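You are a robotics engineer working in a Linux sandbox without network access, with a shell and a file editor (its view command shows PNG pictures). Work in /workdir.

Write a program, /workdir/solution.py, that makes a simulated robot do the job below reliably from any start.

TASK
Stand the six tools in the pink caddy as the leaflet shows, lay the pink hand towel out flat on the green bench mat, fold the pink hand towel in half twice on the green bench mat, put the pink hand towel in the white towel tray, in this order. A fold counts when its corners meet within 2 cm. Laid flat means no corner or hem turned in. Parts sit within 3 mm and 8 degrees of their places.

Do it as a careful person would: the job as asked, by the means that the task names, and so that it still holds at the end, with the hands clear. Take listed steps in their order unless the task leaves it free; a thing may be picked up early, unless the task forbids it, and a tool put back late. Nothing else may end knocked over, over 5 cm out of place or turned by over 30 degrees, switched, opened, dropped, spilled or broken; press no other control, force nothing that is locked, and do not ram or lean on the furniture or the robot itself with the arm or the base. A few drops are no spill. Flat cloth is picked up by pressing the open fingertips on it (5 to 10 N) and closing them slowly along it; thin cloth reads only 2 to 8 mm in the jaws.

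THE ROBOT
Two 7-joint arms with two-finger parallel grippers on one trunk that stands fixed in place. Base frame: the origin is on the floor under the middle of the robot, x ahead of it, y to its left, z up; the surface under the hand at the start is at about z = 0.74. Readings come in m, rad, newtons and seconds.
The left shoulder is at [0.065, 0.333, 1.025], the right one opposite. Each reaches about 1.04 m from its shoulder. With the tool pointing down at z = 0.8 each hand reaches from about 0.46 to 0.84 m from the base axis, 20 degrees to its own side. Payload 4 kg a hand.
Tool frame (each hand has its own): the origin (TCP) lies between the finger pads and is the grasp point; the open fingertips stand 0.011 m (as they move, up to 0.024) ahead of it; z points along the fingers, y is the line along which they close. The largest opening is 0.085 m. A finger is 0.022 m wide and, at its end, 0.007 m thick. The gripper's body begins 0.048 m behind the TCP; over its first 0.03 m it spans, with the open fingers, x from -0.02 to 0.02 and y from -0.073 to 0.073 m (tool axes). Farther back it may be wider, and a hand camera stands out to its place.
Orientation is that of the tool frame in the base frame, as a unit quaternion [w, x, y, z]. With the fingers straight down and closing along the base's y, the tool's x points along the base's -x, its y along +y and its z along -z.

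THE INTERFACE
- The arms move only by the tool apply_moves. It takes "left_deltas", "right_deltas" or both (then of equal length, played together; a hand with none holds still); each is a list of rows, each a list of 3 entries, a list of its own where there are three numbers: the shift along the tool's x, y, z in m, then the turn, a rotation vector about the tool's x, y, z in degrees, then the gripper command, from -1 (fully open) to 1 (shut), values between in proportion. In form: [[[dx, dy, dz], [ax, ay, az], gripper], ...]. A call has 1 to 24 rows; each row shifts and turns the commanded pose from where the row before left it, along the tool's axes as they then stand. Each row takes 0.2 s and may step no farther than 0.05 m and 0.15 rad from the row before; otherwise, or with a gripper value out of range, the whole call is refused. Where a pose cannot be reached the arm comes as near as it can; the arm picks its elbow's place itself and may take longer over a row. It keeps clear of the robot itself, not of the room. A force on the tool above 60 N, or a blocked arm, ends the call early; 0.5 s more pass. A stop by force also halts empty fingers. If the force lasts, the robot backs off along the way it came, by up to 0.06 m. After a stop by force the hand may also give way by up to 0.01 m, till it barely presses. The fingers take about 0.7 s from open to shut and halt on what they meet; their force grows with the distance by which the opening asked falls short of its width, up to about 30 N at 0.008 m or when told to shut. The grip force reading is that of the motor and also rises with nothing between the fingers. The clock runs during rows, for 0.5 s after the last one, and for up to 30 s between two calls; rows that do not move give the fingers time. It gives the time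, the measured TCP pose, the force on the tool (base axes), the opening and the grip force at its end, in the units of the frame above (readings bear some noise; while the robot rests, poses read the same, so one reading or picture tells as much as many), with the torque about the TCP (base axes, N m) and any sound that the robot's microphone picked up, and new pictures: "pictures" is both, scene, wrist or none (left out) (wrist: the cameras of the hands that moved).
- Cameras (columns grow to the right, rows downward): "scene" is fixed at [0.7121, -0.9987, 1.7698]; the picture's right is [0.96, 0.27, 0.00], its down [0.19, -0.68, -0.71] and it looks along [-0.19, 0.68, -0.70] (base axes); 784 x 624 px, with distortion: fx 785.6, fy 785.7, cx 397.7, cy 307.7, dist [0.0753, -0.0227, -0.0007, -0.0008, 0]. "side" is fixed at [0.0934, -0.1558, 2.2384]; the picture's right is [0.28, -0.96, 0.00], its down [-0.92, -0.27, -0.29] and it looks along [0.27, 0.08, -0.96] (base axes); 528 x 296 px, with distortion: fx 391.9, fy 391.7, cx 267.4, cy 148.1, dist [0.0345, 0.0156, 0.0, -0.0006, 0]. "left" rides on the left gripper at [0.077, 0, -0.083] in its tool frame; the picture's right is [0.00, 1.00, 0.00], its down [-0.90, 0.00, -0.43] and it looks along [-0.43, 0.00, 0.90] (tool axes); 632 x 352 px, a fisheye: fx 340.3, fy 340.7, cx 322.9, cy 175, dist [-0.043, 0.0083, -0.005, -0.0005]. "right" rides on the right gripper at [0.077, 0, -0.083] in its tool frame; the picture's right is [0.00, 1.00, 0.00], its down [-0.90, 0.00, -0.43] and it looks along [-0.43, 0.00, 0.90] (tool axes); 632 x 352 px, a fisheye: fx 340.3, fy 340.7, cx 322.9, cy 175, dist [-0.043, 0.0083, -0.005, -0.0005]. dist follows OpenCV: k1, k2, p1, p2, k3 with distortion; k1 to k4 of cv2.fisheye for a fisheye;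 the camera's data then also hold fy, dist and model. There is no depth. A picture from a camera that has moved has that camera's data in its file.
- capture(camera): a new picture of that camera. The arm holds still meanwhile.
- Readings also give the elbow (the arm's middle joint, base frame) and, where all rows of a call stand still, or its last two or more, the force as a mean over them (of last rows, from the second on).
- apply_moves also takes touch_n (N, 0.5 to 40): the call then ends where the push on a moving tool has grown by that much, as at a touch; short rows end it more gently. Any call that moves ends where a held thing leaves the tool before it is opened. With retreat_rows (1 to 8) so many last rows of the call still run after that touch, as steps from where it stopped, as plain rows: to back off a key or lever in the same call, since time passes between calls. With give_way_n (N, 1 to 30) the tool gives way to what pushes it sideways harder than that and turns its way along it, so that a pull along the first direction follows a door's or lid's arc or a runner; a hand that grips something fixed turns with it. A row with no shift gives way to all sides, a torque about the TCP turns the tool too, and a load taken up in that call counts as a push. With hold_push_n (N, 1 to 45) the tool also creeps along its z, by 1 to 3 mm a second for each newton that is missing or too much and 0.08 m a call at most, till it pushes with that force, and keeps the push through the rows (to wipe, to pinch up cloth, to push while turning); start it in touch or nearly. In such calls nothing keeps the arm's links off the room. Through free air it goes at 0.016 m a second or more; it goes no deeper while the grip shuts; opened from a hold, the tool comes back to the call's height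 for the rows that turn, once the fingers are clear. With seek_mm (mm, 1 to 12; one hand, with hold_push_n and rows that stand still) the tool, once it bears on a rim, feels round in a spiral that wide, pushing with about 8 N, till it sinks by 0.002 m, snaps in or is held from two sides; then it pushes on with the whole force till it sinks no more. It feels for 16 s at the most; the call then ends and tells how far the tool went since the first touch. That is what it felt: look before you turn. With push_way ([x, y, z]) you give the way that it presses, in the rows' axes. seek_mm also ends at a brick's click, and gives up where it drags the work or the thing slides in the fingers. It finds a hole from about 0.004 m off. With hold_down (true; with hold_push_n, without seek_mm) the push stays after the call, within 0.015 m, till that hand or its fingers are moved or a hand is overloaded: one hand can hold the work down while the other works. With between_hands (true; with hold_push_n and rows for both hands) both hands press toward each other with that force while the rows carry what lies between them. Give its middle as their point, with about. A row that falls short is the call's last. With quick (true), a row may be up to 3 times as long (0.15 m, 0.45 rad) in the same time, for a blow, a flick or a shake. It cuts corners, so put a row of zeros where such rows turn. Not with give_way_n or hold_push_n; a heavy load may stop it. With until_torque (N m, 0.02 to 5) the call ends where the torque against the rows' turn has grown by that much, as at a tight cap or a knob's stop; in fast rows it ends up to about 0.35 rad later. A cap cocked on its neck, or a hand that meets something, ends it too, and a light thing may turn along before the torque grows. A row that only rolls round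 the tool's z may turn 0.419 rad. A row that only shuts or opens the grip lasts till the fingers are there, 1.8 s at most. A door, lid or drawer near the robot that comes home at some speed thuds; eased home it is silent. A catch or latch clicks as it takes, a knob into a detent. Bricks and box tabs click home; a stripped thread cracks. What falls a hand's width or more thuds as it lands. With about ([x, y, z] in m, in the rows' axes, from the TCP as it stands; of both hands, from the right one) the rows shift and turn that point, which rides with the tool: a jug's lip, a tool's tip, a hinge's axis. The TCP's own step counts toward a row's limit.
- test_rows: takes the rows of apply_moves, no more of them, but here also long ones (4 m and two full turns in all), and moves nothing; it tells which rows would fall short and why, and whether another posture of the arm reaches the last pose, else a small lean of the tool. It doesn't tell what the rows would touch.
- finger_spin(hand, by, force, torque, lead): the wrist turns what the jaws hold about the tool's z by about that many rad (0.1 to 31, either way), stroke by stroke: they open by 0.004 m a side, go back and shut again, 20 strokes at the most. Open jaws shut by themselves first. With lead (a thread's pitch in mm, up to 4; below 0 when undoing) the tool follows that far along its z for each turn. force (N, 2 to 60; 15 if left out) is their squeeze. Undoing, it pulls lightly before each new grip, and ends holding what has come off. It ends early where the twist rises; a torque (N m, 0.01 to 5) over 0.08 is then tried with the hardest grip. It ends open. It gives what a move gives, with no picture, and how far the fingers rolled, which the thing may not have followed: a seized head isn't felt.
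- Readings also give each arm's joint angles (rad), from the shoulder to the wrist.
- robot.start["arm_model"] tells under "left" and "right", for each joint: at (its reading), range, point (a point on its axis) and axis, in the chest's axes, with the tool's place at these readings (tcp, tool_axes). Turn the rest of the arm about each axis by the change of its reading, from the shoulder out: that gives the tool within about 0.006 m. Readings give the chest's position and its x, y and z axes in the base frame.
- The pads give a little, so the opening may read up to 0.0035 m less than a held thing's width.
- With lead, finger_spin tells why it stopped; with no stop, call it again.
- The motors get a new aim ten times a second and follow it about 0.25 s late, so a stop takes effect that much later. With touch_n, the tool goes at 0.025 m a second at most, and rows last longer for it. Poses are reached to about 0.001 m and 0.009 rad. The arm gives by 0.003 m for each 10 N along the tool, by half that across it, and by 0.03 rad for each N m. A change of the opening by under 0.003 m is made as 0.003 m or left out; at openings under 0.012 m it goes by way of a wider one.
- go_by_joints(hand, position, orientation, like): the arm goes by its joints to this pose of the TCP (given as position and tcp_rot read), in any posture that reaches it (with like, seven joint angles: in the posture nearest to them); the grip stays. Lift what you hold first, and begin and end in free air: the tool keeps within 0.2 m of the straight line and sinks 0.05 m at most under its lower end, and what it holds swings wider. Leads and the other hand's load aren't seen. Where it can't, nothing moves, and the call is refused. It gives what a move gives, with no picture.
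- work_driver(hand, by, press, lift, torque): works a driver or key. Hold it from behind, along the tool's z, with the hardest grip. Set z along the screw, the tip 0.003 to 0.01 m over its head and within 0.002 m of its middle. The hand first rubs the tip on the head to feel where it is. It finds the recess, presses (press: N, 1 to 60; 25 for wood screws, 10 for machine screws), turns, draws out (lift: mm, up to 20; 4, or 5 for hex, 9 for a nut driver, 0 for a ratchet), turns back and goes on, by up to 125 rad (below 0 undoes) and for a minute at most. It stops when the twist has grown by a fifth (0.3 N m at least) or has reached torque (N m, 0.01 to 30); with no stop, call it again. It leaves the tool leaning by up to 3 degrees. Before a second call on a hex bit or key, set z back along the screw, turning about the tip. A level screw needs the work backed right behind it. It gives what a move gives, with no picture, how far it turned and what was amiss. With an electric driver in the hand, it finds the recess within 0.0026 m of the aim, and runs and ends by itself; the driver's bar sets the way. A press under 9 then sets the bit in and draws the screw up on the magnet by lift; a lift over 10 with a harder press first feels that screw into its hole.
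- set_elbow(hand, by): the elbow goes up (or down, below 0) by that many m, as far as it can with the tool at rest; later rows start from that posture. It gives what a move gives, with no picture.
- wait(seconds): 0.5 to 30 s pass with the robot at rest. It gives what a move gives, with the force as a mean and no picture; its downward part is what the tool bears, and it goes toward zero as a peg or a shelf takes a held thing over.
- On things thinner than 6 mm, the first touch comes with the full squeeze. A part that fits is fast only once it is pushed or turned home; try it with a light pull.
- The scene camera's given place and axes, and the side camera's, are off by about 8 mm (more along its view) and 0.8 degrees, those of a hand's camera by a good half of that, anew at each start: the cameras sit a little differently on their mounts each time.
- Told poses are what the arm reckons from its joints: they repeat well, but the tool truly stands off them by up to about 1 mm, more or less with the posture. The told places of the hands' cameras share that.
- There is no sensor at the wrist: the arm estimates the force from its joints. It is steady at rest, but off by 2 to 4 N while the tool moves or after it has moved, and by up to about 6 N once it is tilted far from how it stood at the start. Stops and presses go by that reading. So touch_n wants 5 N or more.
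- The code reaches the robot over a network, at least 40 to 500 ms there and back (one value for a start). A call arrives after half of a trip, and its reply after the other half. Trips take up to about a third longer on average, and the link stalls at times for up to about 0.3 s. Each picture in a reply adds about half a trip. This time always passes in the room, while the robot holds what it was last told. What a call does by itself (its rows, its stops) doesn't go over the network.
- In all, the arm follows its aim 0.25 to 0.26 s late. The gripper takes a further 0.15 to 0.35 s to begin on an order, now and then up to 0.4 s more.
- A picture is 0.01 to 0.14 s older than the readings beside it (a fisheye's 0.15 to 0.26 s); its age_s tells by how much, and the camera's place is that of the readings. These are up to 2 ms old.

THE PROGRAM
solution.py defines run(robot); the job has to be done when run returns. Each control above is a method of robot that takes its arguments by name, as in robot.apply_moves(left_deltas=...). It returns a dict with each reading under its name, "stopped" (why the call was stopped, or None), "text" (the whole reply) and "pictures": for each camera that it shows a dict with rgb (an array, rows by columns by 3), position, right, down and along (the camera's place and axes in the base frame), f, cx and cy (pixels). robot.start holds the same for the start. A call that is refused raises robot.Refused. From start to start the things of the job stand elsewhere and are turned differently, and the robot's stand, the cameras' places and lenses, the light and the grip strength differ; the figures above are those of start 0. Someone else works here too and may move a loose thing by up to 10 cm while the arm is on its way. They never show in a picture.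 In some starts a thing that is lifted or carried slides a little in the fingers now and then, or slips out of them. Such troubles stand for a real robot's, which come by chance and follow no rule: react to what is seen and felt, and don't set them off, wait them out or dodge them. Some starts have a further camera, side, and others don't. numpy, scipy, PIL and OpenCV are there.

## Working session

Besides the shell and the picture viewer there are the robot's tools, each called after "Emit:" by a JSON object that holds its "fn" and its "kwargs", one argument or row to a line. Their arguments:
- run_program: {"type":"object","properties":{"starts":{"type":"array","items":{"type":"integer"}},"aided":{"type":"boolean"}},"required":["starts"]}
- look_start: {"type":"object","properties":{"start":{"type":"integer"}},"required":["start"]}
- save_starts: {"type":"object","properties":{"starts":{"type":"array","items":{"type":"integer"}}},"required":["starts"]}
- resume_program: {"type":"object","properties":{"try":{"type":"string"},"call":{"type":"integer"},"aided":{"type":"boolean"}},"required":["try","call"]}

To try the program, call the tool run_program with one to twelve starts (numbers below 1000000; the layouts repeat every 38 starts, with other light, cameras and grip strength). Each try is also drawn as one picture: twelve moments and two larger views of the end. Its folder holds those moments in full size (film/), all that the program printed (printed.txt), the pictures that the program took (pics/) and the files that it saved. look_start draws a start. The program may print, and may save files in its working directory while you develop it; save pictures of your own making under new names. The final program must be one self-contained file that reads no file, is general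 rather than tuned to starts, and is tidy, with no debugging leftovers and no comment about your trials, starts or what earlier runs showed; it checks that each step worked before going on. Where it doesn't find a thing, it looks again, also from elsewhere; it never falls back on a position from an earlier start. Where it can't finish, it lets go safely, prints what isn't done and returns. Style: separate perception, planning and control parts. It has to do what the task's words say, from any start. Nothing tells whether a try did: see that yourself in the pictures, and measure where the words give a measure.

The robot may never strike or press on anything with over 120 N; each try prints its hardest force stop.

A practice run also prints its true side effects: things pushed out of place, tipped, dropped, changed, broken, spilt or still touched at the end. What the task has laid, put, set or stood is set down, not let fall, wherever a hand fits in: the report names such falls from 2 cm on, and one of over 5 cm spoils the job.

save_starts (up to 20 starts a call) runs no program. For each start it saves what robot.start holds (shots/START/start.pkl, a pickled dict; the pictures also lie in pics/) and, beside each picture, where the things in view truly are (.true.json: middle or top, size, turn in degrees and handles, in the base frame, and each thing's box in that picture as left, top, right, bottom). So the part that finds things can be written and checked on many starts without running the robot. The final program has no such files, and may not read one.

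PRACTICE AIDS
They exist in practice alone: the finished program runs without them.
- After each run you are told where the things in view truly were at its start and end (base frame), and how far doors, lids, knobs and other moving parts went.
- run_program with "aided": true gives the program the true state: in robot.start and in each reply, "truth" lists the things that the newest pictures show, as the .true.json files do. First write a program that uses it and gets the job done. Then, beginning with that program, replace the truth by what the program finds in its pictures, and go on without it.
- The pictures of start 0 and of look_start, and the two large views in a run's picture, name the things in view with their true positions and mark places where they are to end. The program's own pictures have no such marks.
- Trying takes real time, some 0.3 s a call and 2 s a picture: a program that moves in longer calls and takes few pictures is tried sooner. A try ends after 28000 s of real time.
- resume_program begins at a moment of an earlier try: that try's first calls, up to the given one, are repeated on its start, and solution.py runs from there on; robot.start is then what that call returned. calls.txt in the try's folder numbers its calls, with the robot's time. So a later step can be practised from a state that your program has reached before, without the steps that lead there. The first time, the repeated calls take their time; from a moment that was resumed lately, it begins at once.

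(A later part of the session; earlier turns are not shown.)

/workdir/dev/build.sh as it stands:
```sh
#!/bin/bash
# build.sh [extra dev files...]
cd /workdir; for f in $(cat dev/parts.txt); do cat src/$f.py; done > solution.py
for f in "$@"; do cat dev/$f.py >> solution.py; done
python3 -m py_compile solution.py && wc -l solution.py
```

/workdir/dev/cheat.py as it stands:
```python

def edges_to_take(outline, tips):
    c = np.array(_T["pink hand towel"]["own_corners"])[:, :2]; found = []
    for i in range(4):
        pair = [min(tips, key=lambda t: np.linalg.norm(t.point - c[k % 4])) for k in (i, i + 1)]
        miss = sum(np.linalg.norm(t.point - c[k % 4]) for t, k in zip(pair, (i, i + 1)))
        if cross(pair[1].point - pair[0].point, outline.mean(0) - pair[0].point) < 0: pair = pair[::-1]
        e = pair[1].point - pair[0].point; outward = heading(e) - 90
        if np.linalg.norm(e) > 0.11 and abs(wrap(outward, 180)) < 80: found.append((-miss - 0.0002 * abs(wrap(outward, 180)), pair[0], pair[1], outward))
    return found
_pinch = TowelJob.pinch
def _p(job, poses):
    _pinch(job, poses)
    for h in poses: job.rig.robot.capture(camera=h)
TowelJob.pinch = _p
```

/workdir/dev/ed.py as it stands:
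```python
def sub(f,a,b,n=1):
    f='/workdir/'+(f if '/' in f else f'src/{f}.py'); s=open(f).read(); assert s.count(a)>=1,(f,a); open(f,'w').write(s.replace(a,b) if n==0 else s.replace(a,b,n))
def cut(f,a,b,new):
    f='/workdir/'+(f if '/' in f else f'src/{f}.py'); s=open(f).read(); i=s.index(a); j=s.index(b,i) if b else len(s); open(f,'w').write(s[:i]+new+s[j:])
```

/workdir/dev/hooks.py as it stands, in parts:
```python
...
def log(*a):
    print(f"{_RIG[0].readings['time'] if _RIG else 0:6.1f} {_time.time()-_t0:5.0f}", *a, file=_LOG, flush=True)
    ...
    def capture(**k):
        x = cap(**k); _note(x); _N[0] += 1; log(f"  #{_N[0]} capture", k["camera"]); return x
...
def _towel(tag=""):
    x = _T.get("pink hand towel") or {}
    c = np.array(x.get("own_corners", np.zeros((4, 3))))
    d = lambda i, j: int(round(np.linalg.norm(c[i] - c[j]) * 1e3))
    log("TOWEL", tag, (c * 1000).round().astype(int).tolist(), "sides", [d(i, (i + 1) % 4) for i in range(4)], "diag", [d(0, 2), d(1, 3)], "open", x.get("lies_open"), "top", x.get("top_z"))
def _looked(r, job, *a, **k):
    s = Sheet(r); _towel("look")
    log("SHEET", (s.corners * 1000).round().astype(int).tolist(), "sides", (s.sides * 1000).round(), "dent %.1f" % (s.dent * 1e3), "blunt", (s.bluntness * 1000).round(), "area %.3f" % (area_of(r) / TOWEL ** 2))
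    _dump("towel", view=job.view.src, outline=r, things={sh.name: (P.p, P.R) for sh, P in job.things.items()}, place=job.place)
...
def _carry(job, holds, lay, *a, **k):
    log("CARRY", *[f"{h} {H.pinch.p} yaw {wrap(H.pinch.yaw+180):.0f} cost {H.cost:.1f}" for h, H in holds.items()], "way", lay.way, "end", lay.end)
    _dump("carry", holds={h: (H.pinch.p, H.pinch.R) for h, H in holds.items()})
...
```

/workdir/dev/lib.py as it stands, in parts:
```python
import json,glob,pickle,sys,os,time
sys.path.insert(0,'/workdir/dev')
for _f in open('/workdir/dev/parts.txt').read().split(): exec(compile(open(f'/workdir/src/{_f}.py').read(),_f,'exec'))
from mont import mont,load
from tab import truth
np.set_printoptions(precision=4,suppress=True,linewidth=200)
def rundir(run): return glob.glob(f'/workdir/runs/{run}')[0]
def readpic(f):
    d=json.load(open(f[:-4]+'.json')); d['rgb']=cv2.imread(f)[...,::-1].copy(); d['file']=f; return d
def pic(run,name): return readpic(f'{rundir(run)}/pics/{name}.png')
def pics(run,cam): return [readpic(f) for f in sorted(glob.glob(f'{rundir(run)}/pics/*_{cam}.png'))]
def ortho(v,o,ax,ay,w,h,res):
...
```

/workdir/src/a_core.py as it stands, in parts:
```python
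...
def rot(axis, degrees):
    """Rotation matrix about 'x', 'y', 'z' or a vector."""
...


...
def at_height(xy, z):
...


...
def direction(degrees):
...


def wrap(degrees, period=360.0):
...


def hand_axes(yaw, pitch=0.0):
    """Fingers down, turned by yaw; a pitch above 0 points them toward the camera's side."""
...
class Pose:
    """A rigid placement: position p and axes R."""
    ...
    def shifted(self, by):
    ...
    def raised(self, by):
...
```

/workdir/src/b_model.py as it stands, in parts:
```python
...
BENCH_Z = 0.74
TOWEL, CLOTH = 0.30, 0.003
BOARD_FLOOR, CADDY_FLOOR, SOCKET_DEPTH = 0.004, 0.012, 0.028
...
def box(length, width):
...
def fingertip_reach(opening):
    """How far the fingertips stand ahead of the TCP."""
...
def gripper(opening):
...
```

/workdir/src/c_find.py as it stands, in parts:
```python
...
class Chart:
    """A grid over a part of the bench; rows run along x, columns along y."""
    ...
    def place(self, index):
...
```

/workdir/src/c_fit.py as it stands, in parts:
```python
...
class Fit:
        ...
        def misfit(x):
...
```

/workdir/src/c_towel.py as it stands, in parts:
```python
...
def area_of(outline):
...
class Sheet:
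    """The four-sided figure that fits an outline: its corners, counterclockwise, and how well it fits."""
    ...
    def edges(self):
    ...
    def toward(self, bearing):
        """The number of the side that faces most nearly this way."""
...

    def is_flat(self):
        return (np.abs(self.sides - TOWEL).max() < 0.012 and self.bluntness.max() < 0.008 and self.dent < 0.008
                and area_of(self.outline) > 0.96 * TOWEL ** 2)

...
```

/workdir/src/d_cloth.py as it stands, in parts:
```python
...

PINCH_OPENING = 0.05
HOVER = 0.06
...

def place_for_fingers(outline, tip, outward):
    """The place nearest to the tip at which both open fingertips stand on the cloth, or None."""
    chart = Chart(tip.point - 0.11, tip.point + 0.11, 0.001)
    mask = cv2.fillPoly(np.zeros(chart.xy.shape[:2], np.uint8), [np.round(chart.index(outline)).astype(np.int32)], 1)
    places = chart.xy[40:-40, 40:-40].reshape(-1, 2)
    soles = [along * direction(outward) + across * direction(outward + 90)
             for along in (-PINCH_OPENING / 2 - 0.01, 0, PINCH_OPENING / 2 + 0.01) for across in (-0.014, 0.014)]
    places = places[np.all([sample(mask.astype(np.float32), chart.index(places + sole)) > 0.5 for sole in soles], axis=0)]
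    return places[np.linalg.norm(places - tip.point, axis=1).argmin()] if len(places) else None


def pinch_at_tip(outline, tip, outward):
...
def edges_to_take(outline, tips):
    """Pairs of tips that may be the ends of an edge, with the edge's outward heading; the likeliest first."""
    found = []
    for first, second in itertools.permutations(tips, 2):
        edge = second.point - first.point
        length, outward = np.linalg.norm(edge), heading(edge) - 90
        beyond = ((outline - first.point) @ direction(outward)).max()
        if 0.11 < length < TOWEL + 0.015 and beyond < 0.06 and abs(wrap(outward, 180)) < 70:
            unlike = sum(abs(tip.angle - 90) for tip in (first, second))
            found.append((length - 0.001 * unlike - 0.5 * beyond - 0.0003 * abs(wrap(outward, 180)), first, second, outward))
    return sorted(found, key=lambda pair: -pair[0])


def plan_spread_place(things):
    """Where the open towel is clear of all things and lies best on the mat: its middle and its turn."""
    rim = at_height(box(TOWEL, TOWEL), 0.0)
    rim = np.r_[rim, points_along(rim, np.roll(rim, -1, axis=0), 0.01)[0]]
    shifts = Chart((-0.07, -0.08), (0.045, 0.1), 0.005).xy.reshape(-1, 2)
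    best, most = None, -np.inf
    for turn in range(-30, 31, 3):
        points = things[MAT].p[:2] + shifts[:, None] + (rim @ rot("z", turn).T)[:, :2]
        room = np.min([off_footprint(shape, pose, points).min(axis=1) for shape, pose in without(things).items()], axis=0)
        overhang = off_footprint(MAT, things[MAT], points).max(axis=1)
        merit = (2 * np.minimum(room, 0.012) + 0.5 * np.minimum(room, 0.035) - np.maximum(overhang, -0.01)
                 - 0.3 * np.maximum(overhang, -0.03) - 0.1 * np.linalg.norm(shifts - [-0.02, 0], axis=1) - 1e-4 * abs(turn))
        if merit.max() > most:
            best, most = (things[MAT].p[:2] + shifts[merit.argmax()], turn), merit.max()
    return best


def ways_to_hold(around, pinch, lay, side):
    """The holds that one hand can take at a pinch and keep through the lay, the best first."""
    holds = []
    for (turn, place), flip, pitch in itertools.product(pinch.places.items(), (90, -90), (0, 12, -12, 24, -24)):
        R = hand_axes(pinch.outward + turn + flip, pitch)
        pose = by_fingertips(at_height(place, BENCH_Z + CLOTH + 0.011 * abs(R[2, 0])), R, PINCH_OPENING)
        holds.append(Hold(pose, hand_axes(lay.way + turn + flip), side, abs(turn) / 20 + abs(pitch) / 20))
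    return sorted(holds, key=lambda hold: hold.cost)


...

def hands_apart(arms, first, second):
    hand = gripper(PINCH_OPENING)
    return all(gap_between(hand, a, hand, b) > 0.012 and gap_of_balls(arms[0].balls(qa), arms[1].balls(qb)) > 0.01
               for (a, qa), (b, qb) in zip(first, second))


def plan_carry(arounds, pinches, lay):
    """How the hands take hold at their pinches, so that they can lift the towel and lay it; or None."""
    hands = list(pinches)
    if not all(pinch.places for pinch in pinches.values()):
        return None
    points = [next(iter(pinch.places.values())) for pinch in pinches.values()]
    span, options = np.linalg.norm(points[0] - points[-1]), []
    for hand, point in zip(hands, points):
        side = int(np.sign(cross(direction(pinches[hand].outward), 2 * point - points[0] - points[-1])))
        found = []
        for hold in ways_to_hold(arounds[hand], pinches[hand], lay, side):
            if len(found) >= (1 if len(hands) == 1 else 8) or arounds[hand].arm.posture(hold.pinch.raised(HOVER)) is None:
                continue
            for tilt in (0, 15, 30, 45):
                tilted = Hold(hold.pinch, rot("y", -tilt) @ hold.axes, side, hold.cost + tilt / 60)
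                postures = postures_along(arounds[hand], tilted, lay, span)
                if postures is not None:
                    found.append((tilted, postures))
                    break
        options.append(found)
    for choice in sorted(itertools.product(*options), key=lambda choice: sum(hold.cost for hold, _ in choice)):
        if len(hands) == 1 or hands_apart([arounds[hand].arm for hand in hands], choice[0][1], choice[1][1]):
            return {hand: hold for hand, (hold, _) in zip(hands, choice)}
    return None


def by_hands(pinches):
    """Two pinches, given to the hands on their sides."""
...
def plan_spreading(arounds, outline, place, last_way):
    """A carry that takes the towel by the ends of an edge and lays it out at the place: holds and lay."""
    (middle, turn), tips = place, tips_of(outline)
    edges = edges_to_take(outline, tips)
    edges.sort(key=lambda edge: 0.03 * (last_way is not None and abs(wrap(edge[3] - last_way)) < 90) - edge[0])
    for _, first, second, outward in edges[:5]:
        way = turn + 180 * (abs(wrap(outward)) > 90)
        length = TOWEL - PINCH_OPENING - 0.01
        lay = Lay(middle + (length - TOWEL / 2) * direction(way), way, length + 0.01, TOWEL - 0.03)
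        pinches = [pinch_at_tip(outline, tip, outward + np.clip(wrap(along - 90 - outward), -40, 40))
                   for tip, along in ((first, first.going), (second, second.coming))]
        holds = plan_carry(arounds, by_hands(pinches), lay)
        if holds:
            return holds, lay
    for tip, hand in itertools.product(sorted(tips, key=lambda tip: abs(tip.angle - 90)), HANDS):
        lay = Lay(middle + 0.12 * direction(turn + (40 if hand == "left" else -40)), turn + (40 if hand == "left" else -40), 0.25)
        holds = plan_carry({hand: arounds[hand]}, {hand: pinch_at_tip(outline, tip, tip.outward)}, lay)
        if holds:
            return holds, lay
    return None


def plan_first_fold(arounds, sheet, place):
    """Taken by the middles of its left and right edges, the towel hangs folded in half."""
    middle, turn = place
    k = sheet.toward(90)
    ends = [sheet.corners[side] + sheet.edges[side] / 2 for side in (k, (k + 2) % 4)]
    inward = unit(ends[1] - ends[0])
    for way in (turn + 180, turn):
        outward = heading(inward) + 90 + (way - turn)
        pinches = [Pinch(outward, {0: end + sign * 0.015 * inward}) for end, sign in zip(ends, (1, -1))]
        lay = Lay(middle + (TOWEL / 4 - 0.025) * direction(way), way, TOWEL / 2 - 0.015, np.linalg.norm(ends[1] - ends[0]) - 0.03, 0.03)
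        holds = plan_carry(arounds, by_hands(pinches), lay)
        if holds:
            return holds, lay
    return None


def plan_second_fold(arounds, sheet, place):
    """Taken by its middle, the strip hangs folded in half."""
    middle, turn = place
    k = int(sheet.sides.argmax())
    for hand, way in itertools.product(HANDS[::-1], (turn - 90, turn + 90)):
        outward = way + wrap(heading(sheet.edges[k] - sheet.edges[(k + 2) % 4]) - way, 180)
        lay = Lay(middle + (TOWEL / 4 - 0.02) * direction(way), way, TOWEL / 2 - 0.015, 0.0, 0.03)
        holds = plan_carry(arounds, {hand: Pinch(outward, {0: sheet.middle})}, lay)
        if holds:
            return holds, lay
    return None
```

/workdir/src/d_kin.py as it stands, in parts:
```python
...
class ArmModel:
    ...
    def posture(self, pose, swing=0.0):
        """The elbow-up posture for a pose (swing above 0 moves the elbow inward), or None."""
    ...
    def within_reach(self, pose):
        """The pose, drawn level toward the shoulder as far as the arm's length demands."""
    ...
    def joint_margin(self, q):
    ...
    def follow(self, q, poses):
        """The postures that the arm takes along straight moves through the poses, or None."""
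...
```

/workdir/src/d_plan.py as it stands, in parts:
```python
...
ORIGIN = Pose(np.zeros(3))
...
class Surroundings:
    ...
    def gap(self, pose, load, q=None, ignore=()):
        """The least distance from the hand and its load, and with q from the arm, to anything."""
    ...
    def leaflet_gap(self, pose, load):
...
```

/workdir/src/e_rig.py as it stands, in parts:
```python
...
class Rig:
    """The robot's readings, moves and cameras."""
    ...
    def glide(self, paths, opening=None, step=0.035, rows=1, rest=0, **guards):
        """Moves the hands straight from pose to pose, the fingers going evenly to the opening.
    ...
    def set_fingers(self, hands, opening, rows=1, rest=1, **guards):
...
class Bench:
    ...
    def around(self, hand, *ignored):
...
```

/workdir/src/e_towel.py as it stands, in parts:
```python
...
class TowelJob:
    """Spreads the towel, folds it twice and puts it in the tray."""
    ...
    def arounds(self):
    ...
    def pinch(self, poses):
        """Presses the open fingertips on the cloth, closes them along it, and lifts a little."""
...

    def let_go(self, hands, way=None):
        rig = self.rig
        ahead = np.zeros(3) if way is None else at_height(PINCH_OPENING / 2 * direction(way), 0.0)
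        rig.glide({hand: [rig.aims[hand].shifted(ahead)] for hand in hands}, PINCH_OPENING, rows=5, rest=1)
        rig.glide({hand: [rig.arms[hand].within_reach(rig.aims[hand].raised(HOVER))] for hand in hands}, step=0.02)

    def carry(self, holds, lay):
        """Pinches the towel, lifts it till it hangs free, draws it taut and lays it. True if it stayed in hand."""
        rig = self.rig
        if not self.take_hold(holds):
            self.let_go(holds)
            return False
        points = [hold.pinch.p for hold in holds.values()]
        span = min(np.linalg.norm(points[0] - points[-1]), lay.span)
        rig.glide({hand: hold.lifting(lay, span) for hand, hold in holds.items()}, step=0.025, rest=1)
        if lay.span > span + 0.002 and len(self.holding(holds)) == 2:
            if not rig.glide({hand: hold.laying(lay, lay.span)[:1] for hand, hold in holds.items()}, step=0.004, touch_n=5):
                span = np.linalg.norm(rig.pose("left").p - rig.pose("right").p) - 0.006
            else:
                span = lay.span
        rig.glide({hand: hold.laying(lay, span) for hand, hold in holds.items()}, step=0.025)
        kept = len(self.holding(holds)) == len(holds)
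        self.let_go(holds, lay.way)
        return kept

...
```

```bash
cd /workdir && cat > /tmp/e1.py <<'E'
exec(open('/workdir/dev/ed.py').read())
sub('b_model','TOWEL, CLOTH = 0.30, 0.003','TOWEL_LENGTH, TOWEL_WIDTH, CLOTH = 0.35, 0.275, 0.003')
cut('c_towel','    def is_flat(self):',None,'''    def misfit(self, length, width):
        """How far the sides are, at most, from those of such a rectangle."""
        return min(np.abs(self.sides - np.tile(pair, 2)).max() for pair in ((length, width), (width, length)))

    def is_flat(self):
        return (self.misfit(TOWEL_LENGTH, TOWEL_WIDTH) < 0.01 and self.bluntness.max() < 0.008 and self.dent < 0.008
                and area_of(self.outline) > 0.97 * TOWEL_LENGTH * TOWEL_WIDTH)
''')
cut('d_cloth','PINCH_OPENING = 0.05','def place_for_fingers','''PINCH_OPENING, HOVER = 0.05, 0.06
HEM_INSET, SIDE_INSET = PINCH_OPENING / 2 + 0.01, 0.014
WIPE, BACK = 0.025, 0.0


@dataclass
class Pinch:
    """Where on the towel a hand takes hold: for each turn off the best closing line, the place.

    The best closing line has the heading outward, toward the edge that will lead.
    """
    outward: float
    places: dict


@dataclass
class Lay:
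    """How hanging cloth of some length is laid: the hands go the way and end about a point, at most span apart.

    They start so far back that the cloth's lower hem is dragged a little, which keeps it from turning under.
    """
    end: np.ndarray
    way: float
    length: float
    span: float = 0.0
    drag: float = 0.08
    floor: float = BENCH_Z

    def curve(self, side, span):
        """The fingertips' way on one side (1 is left, going forward)."""
        share = np.linspace(1, 0, 8)
        back = np.r_[(self.length + self.drag + BACK) * share * (0.55 + 0.45 * share) - BACK, 0.0]
        xy = self.end + side * span / 2 * direction(self.way + 90) - np.outer(back, direction(self.way))
        return np.c_[xy, self.floor + np.r_[0.03 + self.length * share, 0.01]]


def by_fingertips(point, R, opening=0.0):
    """The hand's pose with the middle of its fingertips at the point."""
    return Pose(point - R[:, 2] * fingertip_reach(opening), R)


@dataclass
class Hold:
    """One hand's part in a carry: its pose at the pinch, its side, and its axes at the top and the end of the lay."""
    pinch: Pose
    side: int
    top: np.ndarray
    end: np.ndarray
    cost: float

    def laying(self, lay, span):
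        points = lay.curve(self.side, span)
        shares = np.clip(np.linspace(0, 1.2, len(points)), 0, 1)
        return [by_fingertips(point, Pose(point, self.top).toward(Pose(point, self.end), share).R)
                for point, share in zip(points, shares)]

    def lifting(self, lay, span):
        top = self.laying(lay, span)[0]
        halfway = self.pinch.toward(top, 0.5)
        return [self.pinch.raised(0.05), halfway.raised(0.15 * (top.p[2] - self.pinch.p[2])), top]


''')
sub('d_cloth','for along in (-PINCH_OPENING / 2 - 0.01, 0, PINCH_OPENING / 2 + 0.01) for across in (-0.014, 0.014)]','for along in (-HEM_INSET, 0, HEM_INSET) for across in (-SIDE_INSET, SIDE_INSET)]')
sub('d_cloth','length < TOWEL + 0.015','length < TOWEL_WIDTH + 0.015')
sub('d_cloth','box(TOWEL, TOWEL)','box(TOWEL_LENGTH, TOWEL_WIDTH)')
sub('d_cloth','Chart((-0.07, -0.08), (0.045, 0.1), 0.005)','Chart((-0.035, -0.08), (0.0, 0.1), 0.005)')
cut('d_cloth','def ways_to_hold','def hands_apart','''PITCHES = (0, 12, -12, 24, -24)


def at_ease(arm, pose):
    q = arm.posture(pose)
    return q is not None and arm.joint_margin(q) > 0.1 and q[3] > 0.25


def ways_to_hold(around, pinch, lay, side, span):
    """The holds that one hand can take at a pinch and keep through the lay, with their postures; the best first."""
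    arm, curve = around.arm, lay.curve(side, lay.span)
    wiped = curve[-1] + at_height((WIPE + PINCH_OPENING / 2) * direction(lay.way), 0.0)
    choices = itertools.product(pinch.places, (90, -90), PITCHES)
    for turn, flip, pitch in sorted(choices, key=lambda choice: abs(choice[0]) + abs(choice[2])):
        R = hand_axes(pinch.outward + turn + flip, pitch)
        pose = by_fingertips(at_height(pinch.places[turn], BENCH_Z + CLOTH + 0.011 * abs(R[2, 0])), R, PINCH_OPENING)
        if not (at_ease(arm, pose) and at_ease(arm, pose.raised(HOVER))):
            continue
        yaw = lay.way + turn + flip
        tops = (rot("y", -tilt) @ hand_axes(yaw, pitch) for tilt in (0, 15, 30, 45, -15))
        top = next((R for R in tops if at_ease(arm, by_fingertips(curve[0], R))), None)
        ends = (hand_axes(yaw, end_pitch) for end_pitch in (pitch,) + PITCHES)
        end = next((R for R in ends if all(at_ease(arm, by_fingertips(p, R)) for p in (curve[-2], wiped))), None)
        if top is not None and end is not None:
            hold = Hold(pose, side, top, end, (abs(turn) + abs(pitch)) / 20)
            postures = postures_along(around, hold, lay, span)
            if postures is not None:
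                yield hold, postures


def postures_along(around, hold, lay, span):
    """The arm's postures at the poses of a carry, where it can follow them and keeps clear; else None."""
    arm, hand = around.arm, {gripper(PINCH_OPENING): ORIGIN}
    poses = [hold.pinch.raised(HOVER), hold.pinch] + hold.lifting(lay, span) + hold.laying(lay, lay.span)[::2]
    q, postures = arm.posture(poses[0]), []
    for pose in poses:
        steps = None if q is None else arm.follow(q, [pose])
        if steps is None or arm.joint_margin(steps[-1]) < 0.08 or steps[-1][3] < 0.2:
            return None
        q = steps[-1]
        postures.append((pose, q))
    clear = all(min(around.gap(pose, hand, q), around.leaflet_gap(pose, hand) + 0.03) > 0.002 for pose, q in postures)
    return postures if clear else None


''')
cut('d_cloth','        found = []\n        for hold in ways_to_hold','    for choice in sorted','''        holds = ways_to_hold(arounds[hand], pinches[hand], lay, side, span)
        options.append(list(itertools.islice(holds, 1 if len(hands) == 1 else 8)))
''')
cut('d_cloth','    edges.sort(key=lambda edge: 0.03','    for tip, hand in','''    edges.sort(key=lambda edge: 0.1 * (last_way is not None and abs(wrap(edge[3] - last_way)) < 90) - edge[0])
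    length = TOWEL_LENGTH - HEM_INSET - PINCH_OPENING / 2
    for _, first, second, outward in edges[:5]:
        way = turn + 180 * (abs(wrap(outward)) > 90)
        pinches = [pinch_at_tip(outline, tip, outward + np.clip(wrap(along - 90 - outward), -40, 40))
                   for tip, along in ((first, first.going), (second, second.coming))]
        for short, drag in ((0, 0.08), (0, 0.05), (0.015, 0.08), (0.03, 0.08), (0.015, 0.04), (0.03, 0.04)):
            end = middle + (length - TOWEL_LENGTH / 2 - WIPE - short) * direction(way)
            lay = Lay(end, way, length, TOWEL_WIDTH - 2 * SIDE_INSET, drag)
            holds = plan_carry(arounds, by_hands(pinches), lay)
            if holds:
                return holds, lay
''')
sub('d_cloth','lay = Lay(middle + (TOWEL / 4 - 0.025) * direction(way), way, TOWEL / 2 - 0.015,','lay = Lay(middle + (TOWEL_LENGTH / 4 - 0.025) * direction(way), way, TOWEL_LENGTH / 2 - 0.025,')
sub('d_cloth','lay = Lay(middle + (TOWEL / 4 - 0.02) * direction(way), way, TOWEL / 2 - 0.015,','lay = Lay(middle + (TOWEL_WIDTH / 4 - 0.02) * direction(way), way, TOWEL_WIDTH / 2 - 0.025,')
cut('e_towel','    def let_go(self','    def carry','''    def let_go(self, hands):
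        rig = self.rig
        rig.set_fingers(hands, PINCH_OPENING, rows=3)
        self.lift_off(hands)

    def lift_off(self, hands):
        rig = self.rig
        rig.glide({hand: [rig.arms[hand].within_reach(rig.aims[hand].raised(HOVER))] for hand in hands}, step=0.02)

    def wipe_out(self, hands, way):
        """Presses the held hem down, and draws the pinched pleat out of it as the fingers open."""
        rig, ahead = self.rig, at_height(direction(way), 0.0)
        rig.glide({hand: [rig.aims[hand].raised(-0.012)] for hand in hands}, step=0.004, touch_n=7)
        lines = {hand: rig.aims[hand].R[:, 1] * np.sign(rig.aims[hand].R[:, 1] @ ahead) for hand in hands}
        rig.glide({hand: [rig.aims[hand].shifted(PINCH_OPENING / 2 * lines[hand])] for hand in hands},
                  PINCH_OPENING + 0.005, rows=8, rest=1, hold_push_n=6)
        rig.glide({hand: [rig.aims[hand].shifted(WIPE * ahead)] for hand in hands}, step=0.006, hold_push_n=6)
        self.lift_off(hands)

''')
sub('e_towel','self.let_go(holds, lay.way)','self.wipe_out(holds, lay.way)')
sub('dev/hooks.py','area_of(r) / TOWEL ** 2','area_of(r) / TOWEL_LENGTH / TOWEL_WIDTH')
sub('dev/hooks.py','"way", lay.way, "end", lay.end)','"way", lay.way, "end", lay.end, "drag", lay.drag)')
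cut('dev/cheat.py','_pinch = TowelJob.pinch',None,'')
E
python3 /tmp/e1.py
cat > dev/film.py <<'E'

_glide = Rig.glide
def _g(rig, paths, *a, **k):
    n = len(next(iter(paths.values())))
    r = _glide(rig, paths, *a, **k)
    if n == 9: rig.robot.capture(camera="scene"); _towel("laid")
    return r
Rig.glide = _g
E
cat > dev/var.py <<'E'

import os as _os
VAR = int(_os.getcwd().split("start")[-1].split("_")[0]) // 38 if "start" in _os.getcwd() else 0
log("NOTE variant", VAR, _os.getcwd())
if VAR == 1: WIPE, BACK = 0.035, 0.012
Sheet.is_flat = lambda self: False
E
cat dev/t12.py; cat dev/L.py; head -3 runs/012_start5/log.txt
```

```text
exec(open('/workdir/dev/L.py').read())
def poly(c):
    c=at_height(c,0); return points_along(c,np.roll(c,-1,0),0.002)[0][:,:2]
def desc(p): return 'NONE' if p is None else ' '.join(f"{h[0]}:y{wrap(H.pinch.yaw+180):.0f} c{H.cost:.1f}" for h,H in p[0].items())+f" w{p[1].way:.0f}"
for s in (map(int,sys.argv[1:]) if sys.argv[1:] else range(28)):
    T=truth(s); W=true_world(T); D=load(s); A={h:ArmModel(D,h) for h in HANDS}; t0=time.time()
    for t in TOOLS: W[t]=socket(t,CADDY,W[CADDY])
    ar={h:Surroundings(A[h],W) for h in HANDS}; pl=plan_spread_place(W)
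    c=np.array(T['pink hand towel']['own_corners'])[:,:2]; e=c[3]-c[2]; n=unit([e[1],-e[0]])
    o=poly(np.array([c[2],c[3],c[3]-n*.15,c[2]-n*.15])); out=[desc(plan_spreading(ar,o,pl,180))]
    R=rot('z',pl[1])[:2,:2]; sq=poly(pl[0]+box(.3,.3)@R.T)
    out+=[desc(plan_spreading(ar,sq,pl,0)),desc(plan_spreading(ar,sq,pl,180)),desc(plan_first_fold(ar,Sheet(sq),pl))]
    out+=[desc(plan_second_fold(ar,Sheet(poly(pl[0]+box(.15,.3)@R.T)),pl,0.03))]
    lk=plan_look(Surroundings(A['left'],W),pl[0],180,0.5,8)
    print(s,(pl[0]-W[MAT].p[:2]).round(3),pl[1],' | '.join(out),lk and (lk.p-W[MAT].p).round(2),f"{time.time()-t0:.0f}s",flush=True)
exec(open('/workdir/dev/lib.py').read())
cal=pickle.load(open('/workdir/dev/cal005.pkl','rb'))
TN={t.name:t for t in TOOLS}
def true_world(T):
    W={}
    for t in TOOLS:
        x=T.get(t.name)
        if x and not x['tilt']: W[t]=upright(x['centre'],x['foot_top_z'][0],x['yaw'])
    for sh,n in((CADDY,'manicure caddy'),(BOARD,'left manicure caddy parts board')): W[sh]=upright(T[n]['centre'],0.74,T[n]['yaw'])
    W[MAT]=upright(T['green bench mat']['top'],0.74,0); W[TRAY]=upright(T['towel tray']['top'],0.74,T['towel tray']['yaw'])
    return W
def overlay(s,sc=2,im=None,col=(0,255,255)):
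    if im is None: im=cv2.resize(s.view.rgb,None,fx=sc,fy=sc,interpolation=cv2.INTER_CUBIC)
    for pts,al,c,mid,h in expected_edges(s):
        for u in s.view.project(s.pose.to_world(pts),s.camera): cv2.circle(im,(int((u[0]+.5)*sc),int((u[1]+.5)*sc)),1 if sc>2 else 0,col,-1)
    return im
def draw(v,W,sc=2):
    im=None
    for sh,P in W.items(): im=overlay(Sighting(v,sh,P,without(W,sh)),sc,im)
    return im

def err(P,Q,per=360):
    if P is None: return 'None'
    return f"({(P.p[0]-Q.p[0])*1e3:.1f},{(P.p[1]-Q.p[1])*1e3:.1f},{(P.p[2]-Q.p[2])*1e3:.0f},{wrap(P.yaw-Q.yaw,per):.1f})"

def mkview(src):
    p,me,g,w,H=src; v=View(p,me,g)
    if H is not None: v.blank_out(gripper(w).solids[:6],Pose(*H),3)
    return v
def helds(pat):
    for f in sorted(glob.glob(f'/workdir/runs/{pat}_held.pkl')):
        d=pickle.load(open(f,'rb')); d['f']=f.split('/')[-2][:12]+'/'+f.split('/')[-1][:4]; d['tool']=TN[d['tool']]; d['held']=Pose(*d['held']); d['hand']=Pose(*d['hand']); yield d
def mount(run):
    l=[x for x in open(rundir(run)+'/log.txt') if ' calibrate' in x][0]; return np.array([float(t) for t in l.split('[')[1].split(']')[0].split()][:6])*1e-3
def views(run,cam='left'):
    P=pics(run,cam); g=View(P[0]).grey; me=mount(run) if cam=='left' else None
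    for p in P[1:]:
        v=View(p,me,g); v.file=p['file']; yield v
def crop(im,uv,half,sc):
    im=cv2.copyMakeBorder(im,half*sc,half*sc,half*sc,half*sc,0); x,y=int(uv[0]*sc),int(uv[1]*sc); return im[y:y+2*half*sc,x:x+2*half*sc]
   0.0     1 mat [ 0.685 -0.07   0.74 ] yaw 0.0 z [0. 0. 1.]
   8.7    11   #1 go_by   | r [0.6046, -0.4, 1.0401] e=[-0.4  0.   0.1] [ 0.2 -0.  -0.1] F=[-1.1, 0.0, 0.8] w=0.0853 gf=0.0  
  17.5    20   #2 go_by   | l [0.6642, 0.2596, 1.0629] e=[ 0.5 -0.4  0.1] [ 0.   0.  -0.2] F=[0.1, -0.2, -0.7] w=0.0853 gf=0.2  
```

```bash
cd /workdir && python3 - <<'E'
exec(open('/workdir/dev/ed.py').read())
sub('dev/var.py','if "start" in _os.getcwd() else 0','if "_start" in _os.getcwd() else _os.urandom(1)[0] % 2')
sub('dev/t12.py',"f\" w{p[1].way:.0f}\"","f\" w{p[1].way:.0f} d{p[1].drag} e{(p[1].end-pl[0])@direction(p[1].way):.3f}\"")
sub('dev/t12.py','box(.3,.3)','box(.35,.275)')
sub('dev/t12.py','box(.15,.3)@R.T)),pl,0.03))','box(.175,.275)@R.T)),pl))')
E
(timeout 560 python3 dev/t12.py $(seq 0 2 27) > /tmp/a.txt 2>&1 &  timeout 560 python3 dev/t12.py $(seq 1 2 27) > /tmp/b.txt 2>&1; wait); sort -n /tmp/a.txt /tmp/b.txt | cut -c1-290
```

```text
0 [-0.01  0.04] 0 l:y123 c0.0 r:y123 c0.0 w0 d0.08 e0.090 | l:y-90 c0.0 r:y-90 c0.0 w180 d0.08 e0.090 | l:y90 c0.0 r:y90 c0.0 w0 d0.08 e0.090 | l:y-90 c0.0 r:y-90 c0.0 w180 d0.03 e0.062 | r:y0 c0.0 w-90 d0.03 e0.049 [0.   0.04 0.41] 5s
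1 [-0.01   0.045] 0 l:y-55 c1.0 r:y105 c0.0 w0 d0.08 e0.090 | l:y-90 c0.0 r:y-90 c0.0 w180 d0.08 e0.090 | l:y110 c1.6 r:y90 c0.0 w0 d0.08 e0.090 | l:y-90 c0.0 r:y-90 c0.0 w180 d0.03 e0.062 | r:y-0 c0.0 w-90 d0.03 e0.049 [-0.07  0.05  0.4 ] 6s
2 [-0.005  0.   ] 0 l:y98 c0.0 r:y98 c0.0 w0 d0.08 e0.090 | l:y-90 c0.0 r:y-90 c0.0 w180 d0.08 e0.090 | l:y90 c1.2 r:y90 c1.2 w0 d0.08 e0.090 | l:y-90 c0.0 r:y-90 c0.0 w180 d0.03 e0.062 | r:y0 c0.0 w-90 d0.03 e0.049 [-0.06  0.    0.4 ] 5s
3 [-0.005  0.015] 0 l:y108 c1.6 r:y88 c0.0 w0 d0.08 e0.090 | l:y-90 c0.6 r:y-90 c0.0 w180 d0.08 e0.090 | l:y110 c2.2 r:y90 c0.0 w0 d0.08 e0.090 | l:y-90 c0.0 r:y-90 c0.0 w180 d0.03 e0.062 | r:y0 c0.0 w-90 d0.03 e0.049 [-0.13  0.02  0.39] 5s
4 [-0.005  0.035] 0 l:y-96 c0.0 r:y84 c0.0 w0 d0.08 e0.090 | l:y-90 c0.0 r:y-90 c0.0 w180 d0.08 e0.090 | l:y90 c0.0 r:y90 c0.0 w0 d0.08 e0.090 | l:y-90 c0.0 r:y-90 c0.0 w180 d0.03 e0.062 | r:y0 c0.0 w-90 d0.03 e0.049 [0.01 0.03 0.41] 4s
5 [-0.005 -0.005] 0 l:y-176 c2.6 r:y124 c1.0 w0 d0.08 e0.090 | l:y-70 c2.2 r:y-90 c0.6 w180 d0.08 e0.090 | l:y130 c3.2 r:y70 c2.2 w0 d0.08 e0.090 | l:y-90 c0.0 r:y-90 c0.0 w180 d0.03 e0.062 | r:y0 c0.0 w-90 d0.03 e0.049 [-0.13 -0.    0.39] 5s
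6 [-0.005  0.   ] 0 l:y142 c1.6 r:y122 c0.6 w0 d0.08 e0.090 | l:y-90 c0.6 r:y-90 c0.0 w180 d0.08 e0.090 | l:y110 c2.2 r:y90 c0.0 w0 d0.08 e0.090 | l:y-90 c0.0 r:y-90 c0.0 w180 d0.03 e0.062 | r:y0 c0.0 w-90 d0.03 e0.049 [-0.13  0.    0.39] 5s
7 [-0.005  0.   ] 0 l:y-42 c0.0 r:y-82 c3.2 w0 d0.08 e0.090 | l:y-90 c0.0 r:y-90 c0.6 w180 d0.08 e0.090 | l:y90 c0.6 r:y70 c2.2 w0 d0.08 e0.090 | l:y-90 c0.0 r:y-90 c0.0 w180 d0.03 e0.062 | r:y0 c0.0 w-90 d0.03 e0.049 [-0.06  0.    0.4 ] 5s
8 [-0.005  0.   ] 0 l:y107 c0.0 r:y107 c0.0 w0 d0.08 e0.090 | l:y-90 c0.0 r:y-90 c0.0 w180 d0.08 e0.090 | l:y90 c0.0 r:y90 c0.0 w0 d0.08 e0.090 | l:y-90 c0.0 r:y-90 c0.0 w180 d0.03 e0.062 | r:y0 c0.0 w-90 d0.03 e0.049 [ 0.01 -0.    0.41] 4s
9 [-0.005  0.   ] 0 l:y96 c0.0 r:y96 c1.2 w0 d0.08 e0.090 | l:y-90 c0.0 r:y-90 c0.6 w180 d0.08 e0.090 | l:y90 c0.6 r:y70 c2.2 w0 d0.08 e0.090 | l:y-90 c0.0 r:y-90 c0.0 w180 d0.03 e0.062 | r:y0 c0.0 w-90 d0.03 e0.049 [-0.06  0.    0.4 ] 5s
10 [-0.005  0.   ] 0 l:y-82 c0.0 r:y98 c0.0 w0 d0.08 e0.090 | l:y-90 c0.0 r:y-90 c0.0 w180 d0.08 e0.090 | l:y90 c0.0 r:y90 c0.0 w0 d0.08 e0.090 | l:y-90 c0.0 r:y-90 c0.0 w180 d0.03 e0.062 | r:y0 c0.0 w-90 d0.03 e0.049 [ 0.01 -0.    0.41] 5s
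11 [-0.005 -0.005] 0 l:y83 c0.6 r:y83 c0.0 w0 d0.08 e0.090 | l:y-90 c0.0 r:y-90 c0.0 w180 d0.08 e0.090 | l:y90 c0.6 r:y90 c0.0 w0 d0.08 e0.090 | l:y-90 c0.0 r:y-90 c0.0 w180 d0.03 e0.062 | r:y-0 c0.0 w-90 d0.03 e0.049 [-0.06 -0.    0.4 ] 5s
12 [-0.005  0.   ] 0 l:y-52 c0.0 r:y-92 c2.6 w0 d0.08 e0.090 | l:y-90 c0.0 r:y-90 c0.0 w180 d0.08 e0.090 | l:y90 c0.0 r:y90 c0.6 w0 d0.08 e0.090 | l:y-90 c0.0 r:y-90 c0.0 w180 d0.03 e0.062 | r:y-0 c0.0 w-90 d0.03 e0.049 [ 0.01 -0.    0.41] 5s
13 [0.    0.025] -3 l:y-86 c1.0 r:y94 c1.6 w-3 d0.08 e0.090 | l:y-93 c0.0 r:y-93 c0.0 w177 d0.08 e0.090 | l:y-93 c0.0 r:y-93 c0.0 w177 d0.08 e0.090 | l:y-93 c0.0 r:y-93 c0.6 w177 d0.03 e0.063 | r:y-3 c0.0 w-93 d0.03 e0.049 [-0.06  0.03  0.4 ] 21s
14 [-0.005  0.02 ] 0 l:y-82 c0.0 r:y98 c0.0 w0 d0.08 e0.090 | l:y-90 c0.0 r:y-90 c0.0 w180 d0.08 e0.090 | l:y90 c0.0 r:y90 c0.0 w0 d0.08 e0.090 | l:y-90 c0.0 r:y-90 c0.0 w180 d0.03 e0.062 | r:y0 c0.0 w-90 d0.03 e0.049 [0.01 0.02 0.41] 5s
15 [-0.015  0.05 ] 0 l:y147 c2.2 r:y167 c2.6 w0 d0.08 e0.075 | l:y-70 c1.6 r:y-90 c0.6 w180 d0.08 e0.090 | l:y110 c2.2 r:y70 c2.2 w0 d0.08 e0.090 | l:y-90 c0.0 r:y-90 c0.0 w180 d0.03 e0.062 | r:y0 c0.0 w-90 d0.03 e0.049 [-0.07  0.05  0.4 ] 8s
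16 [-0.005 -0.02 ] 0 l:y-92 c0.0 r:y88 c0.6 w0 d0.08 e0.090 | l:y-90 c0.0 r:y-90 c0.0 w180 d0.08 e0.090 | l:y90 c0.0 r:y90 c0.0 w0 d0.08 e0.090 | l:y-90 c0.0 r:y-90 c0.0 w180 d0.03 e0.062 | r:y0 c0.0 w-90 d0.03 e0.049 [-0.06 -0.02  0.4 ] 5s
17 [-0.005  0.   ] 0 l:y89 c0.0 r:y89 c0.0 w0 d0.08 e0.090 | l:y-90 c0.0 r:y-90 c0.0 w180 d0.08 e0.090 | l:y90 c1.2 r:y90 c1.2 w0 d0.08 e0.090 | l:y-90 c0.0 r:y-90 c0.0 w180 d0.03 e0.062 | r:y0 c0.0 w-90 d0.03 e0.049 [-0.06  0.    0.4 ] 5s
18 [0.    0.035] 0 l:y122 c0.0 r:y122 c0.0 w0 d0.08 e0.090 | l:y-90 c0.0 r:y-90 c0.0 w180 d0.08 e0.090 | l:y110 c1.6 r:y90 c1.2 w0 d0.08 e0.090 | l:y-90 c0.0 r:y-90 c0.0 w180 d0.03 e0.062 | r:y0 c0.0 w-90 d0.03 e0.049 [-0.06  0.04  0.4 ] 5s
19 [-0.005  0.   ] 0 l:y91 c0.0 r:y91 c0.0 w0 d0.08 e0.090 | l:y-90 c0.0 r:y-90 c0.0 w180 d0.08 e0.090 | l:y90 c0.0 r:y90 c0.0 w0 d0.08 e0.090 | l:y-90 c0.0 r:y-90 c0.0 w180 d0.03 e0.062 | r:y0 c0.0 w-90 d0.03 e0.049 [-0.06  0.    0.4 ] 5s
20 [-0.005  0.03 ] 0 l:y-98 c0.0 r:y82 c0.0 w0 d0.08 e0.090 | l:y-90 c0.0 r:y-70 c1.6 w180 d0.08 e0.090 | l:y90 c0.0 r:y90 c0.0 w0 d0.08 e0.090 | l:y-90 c0.0 r:y-90 c0.0 w180 d0.03 e0.062 | r:y0 c0.0 w-90 d0.03 e0.049 [0.01 0.03 0.41] 6s
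21 [-0.005  0.   ] 0 l:y-53 c0.0 r:y127 c0.6 w0 d0.08 e0.090 | l:y-90 c0.0 r:y-90 c0.0 w180 d0.08 e0.090 | l:y90 c0.0 r:y90 c0.0 w0 d0.08 e0.090 | l:y-90 c0.0 r:y-90 c0.0 w180 d0.03 e0.062 | r:y0 c0.0 w-90 d0.03 e0.049 [ 0.01 -0.    0.41] 4s
22 [-0.005 -0.015] 0 l:y150 c1.0 r:y130 c0.6 w0 d0.08 e0.090 | l:y-90 c0.6 r:y-90 c0.0 w180 d0.08 e0.090 | l:y110 c2.2 r:y90 c0.6 w0 d0.08 e0.090 | l:y-90 c0.0 r:y-90 c0.0 w180 d0.03 e0.062 | r:y-0 c0.0 w-90 d0.03 e0.049 [-0.06 -0.01  0.4 ] 5s
23 [-0.005  0.   ] 0 l:y115 c0.0 r:y115 c0.0 w0 d0.08 e0.090 | l:y-70 c1.6 r:y-90 c0.0 w180 d0.08 e0.090 | l:y90 c0.0 r:y90 c0.0 w0 d0.08 e0.090 | l:y-90 c0.0 r:y-90 c0.0 w180 d0.03 e0.062 | r:y0 c0.0 w-90 d0.03 e0.049 [ 0.01 -0.    0.41] 5s
24 [-0.015  0.05 ] 0 l:y-94 c0.0 r:y86 c0.0 w0 d0.08 e0.090 | l:y-90 c0.0 r:y-90 c0.0 w180 d0.08 e0.090 | l:y90 c0.0 r:y90 c0.0 w0 d0.08 e0.090 | l:y-90 c0.0 r:y-90 c0.0 w180 d0.03 e0.062 | r:y-0 c0.0 w-90 d0.03 e0.049 [-0.07  0.05  0.4 ] 4s
25 [-0.005  0.   ] 0 l:y92 c0.0 r:y92 c0.0 w0 d0.08 e0.090 | l:y-90 c0.0 r:y-90 c0.0 w180 d0.08 e0.090 | l:y90 c0.0 r:y90 c0.0 w0 d0.08 e0.090 | l:y-90 c0.0 r:y-90 c0.0 w180 d0.03 e0.062 | r:y0 c0.0 w-90 d0.03 e0.049 [ 0.01 -0.    0.41] 4s
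26 [-0.005  0.025] 0 l:y102 c0.0 r:y102 c0.6 w0 d0.08 e0.090 | l:y-90 c0.0 r:y-90 c0.0 w180 d0.08 e0.090 | l:y90 c0.0 r:y90 c0.0 w0 d0.08 e0.090 | l:y90 c0.0 r:y-90 c0.0 w180 d0.03 e0.062 | r:y0 c0.0 w-90 d0.03 e0.049 [0.01 0.02 0.41] 6s
27 [-0.01  0.05] 0 l:y-76 c0.0 r:y104 c0.0 w0 d0.08 e0.090 | l:y-90 c0.6 r:y-90 c0.0 w180 d0.08 e0.090 | l:y90 c0.0 r:y90 c0.0 w0 d0.08 e0.090 | l:y-90 c0.0 r:y-90 c0.0 w180 d0.03 e0.062 | r:y-0 c0.0 w-90 d0.03 e0.049 [0.   0.05 0.41] 6s
```

```bash
cd /workdir && dev/build.sh hooks skip film cheat var && tail -30 solution.py | head -40
```

```text
2198 solution.py
def _skip(self):
    self.bench.park(other(self.hand)); self.find_holders(); self.calibrate()
    for tool in TOOLS:
        x = _T.get(tool.name)
        if x and not x["tilt"]: self.things[tool] = upright(x["centre"], x["foot_top_z"][0], x["yaw"])
CaddyJob.run = _skip

_glide = Rig.glide
def _g(rig, paths, *a, **k):
    n = len(next(iter(paths.values())))
    r = _glide(rig, paths, *a, **k)
    if n == 9: rig.robot.capture(camera="scene"); _towel("laid")
    return r
Rig.glide = _g

def edges_to_take(outline, tips):
    c = np.array(_T["pink hand towel"]["own_corners"])[:, :2]; found = []
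    for i in range(4):
        pair = [min(tips, key=lambda t: np.linalg.norm(t.point - c[k % 4])) for k in (i, i + 1)]
        miss = sum(np.linalg.norm(t.point - c[k % 4]) for t, k in zip(pair, (i, i + 1)))
        if cross(pair[1].point - pair[0].point, outline.mean(0) - pair[0].point) < 0: pair = pair[::-1]
        e = pair[1].point - pair[0].point; outward = heading(e) - 90
        if np.linalg.norm(e) > 0.11 and abs(wrap(outward, 180)) < 80: found.append((-miss - 0.0002 * abs(wrap(outward, 180)), pair[0], pair[1], outward))
    return found

import os as _os
VAR = int(_os.getcwd().split("start")[-1].split("_")[0]) // 38 if "_start" in _os.getcwd() else _os.urandom(1)[0] % 2
log("NOTE variant", VAR, _os.getcwd())
if VAR == 1: WIPE, BACK = 0.035, 0.012
Sheet.is_flat = lambda self: False
```

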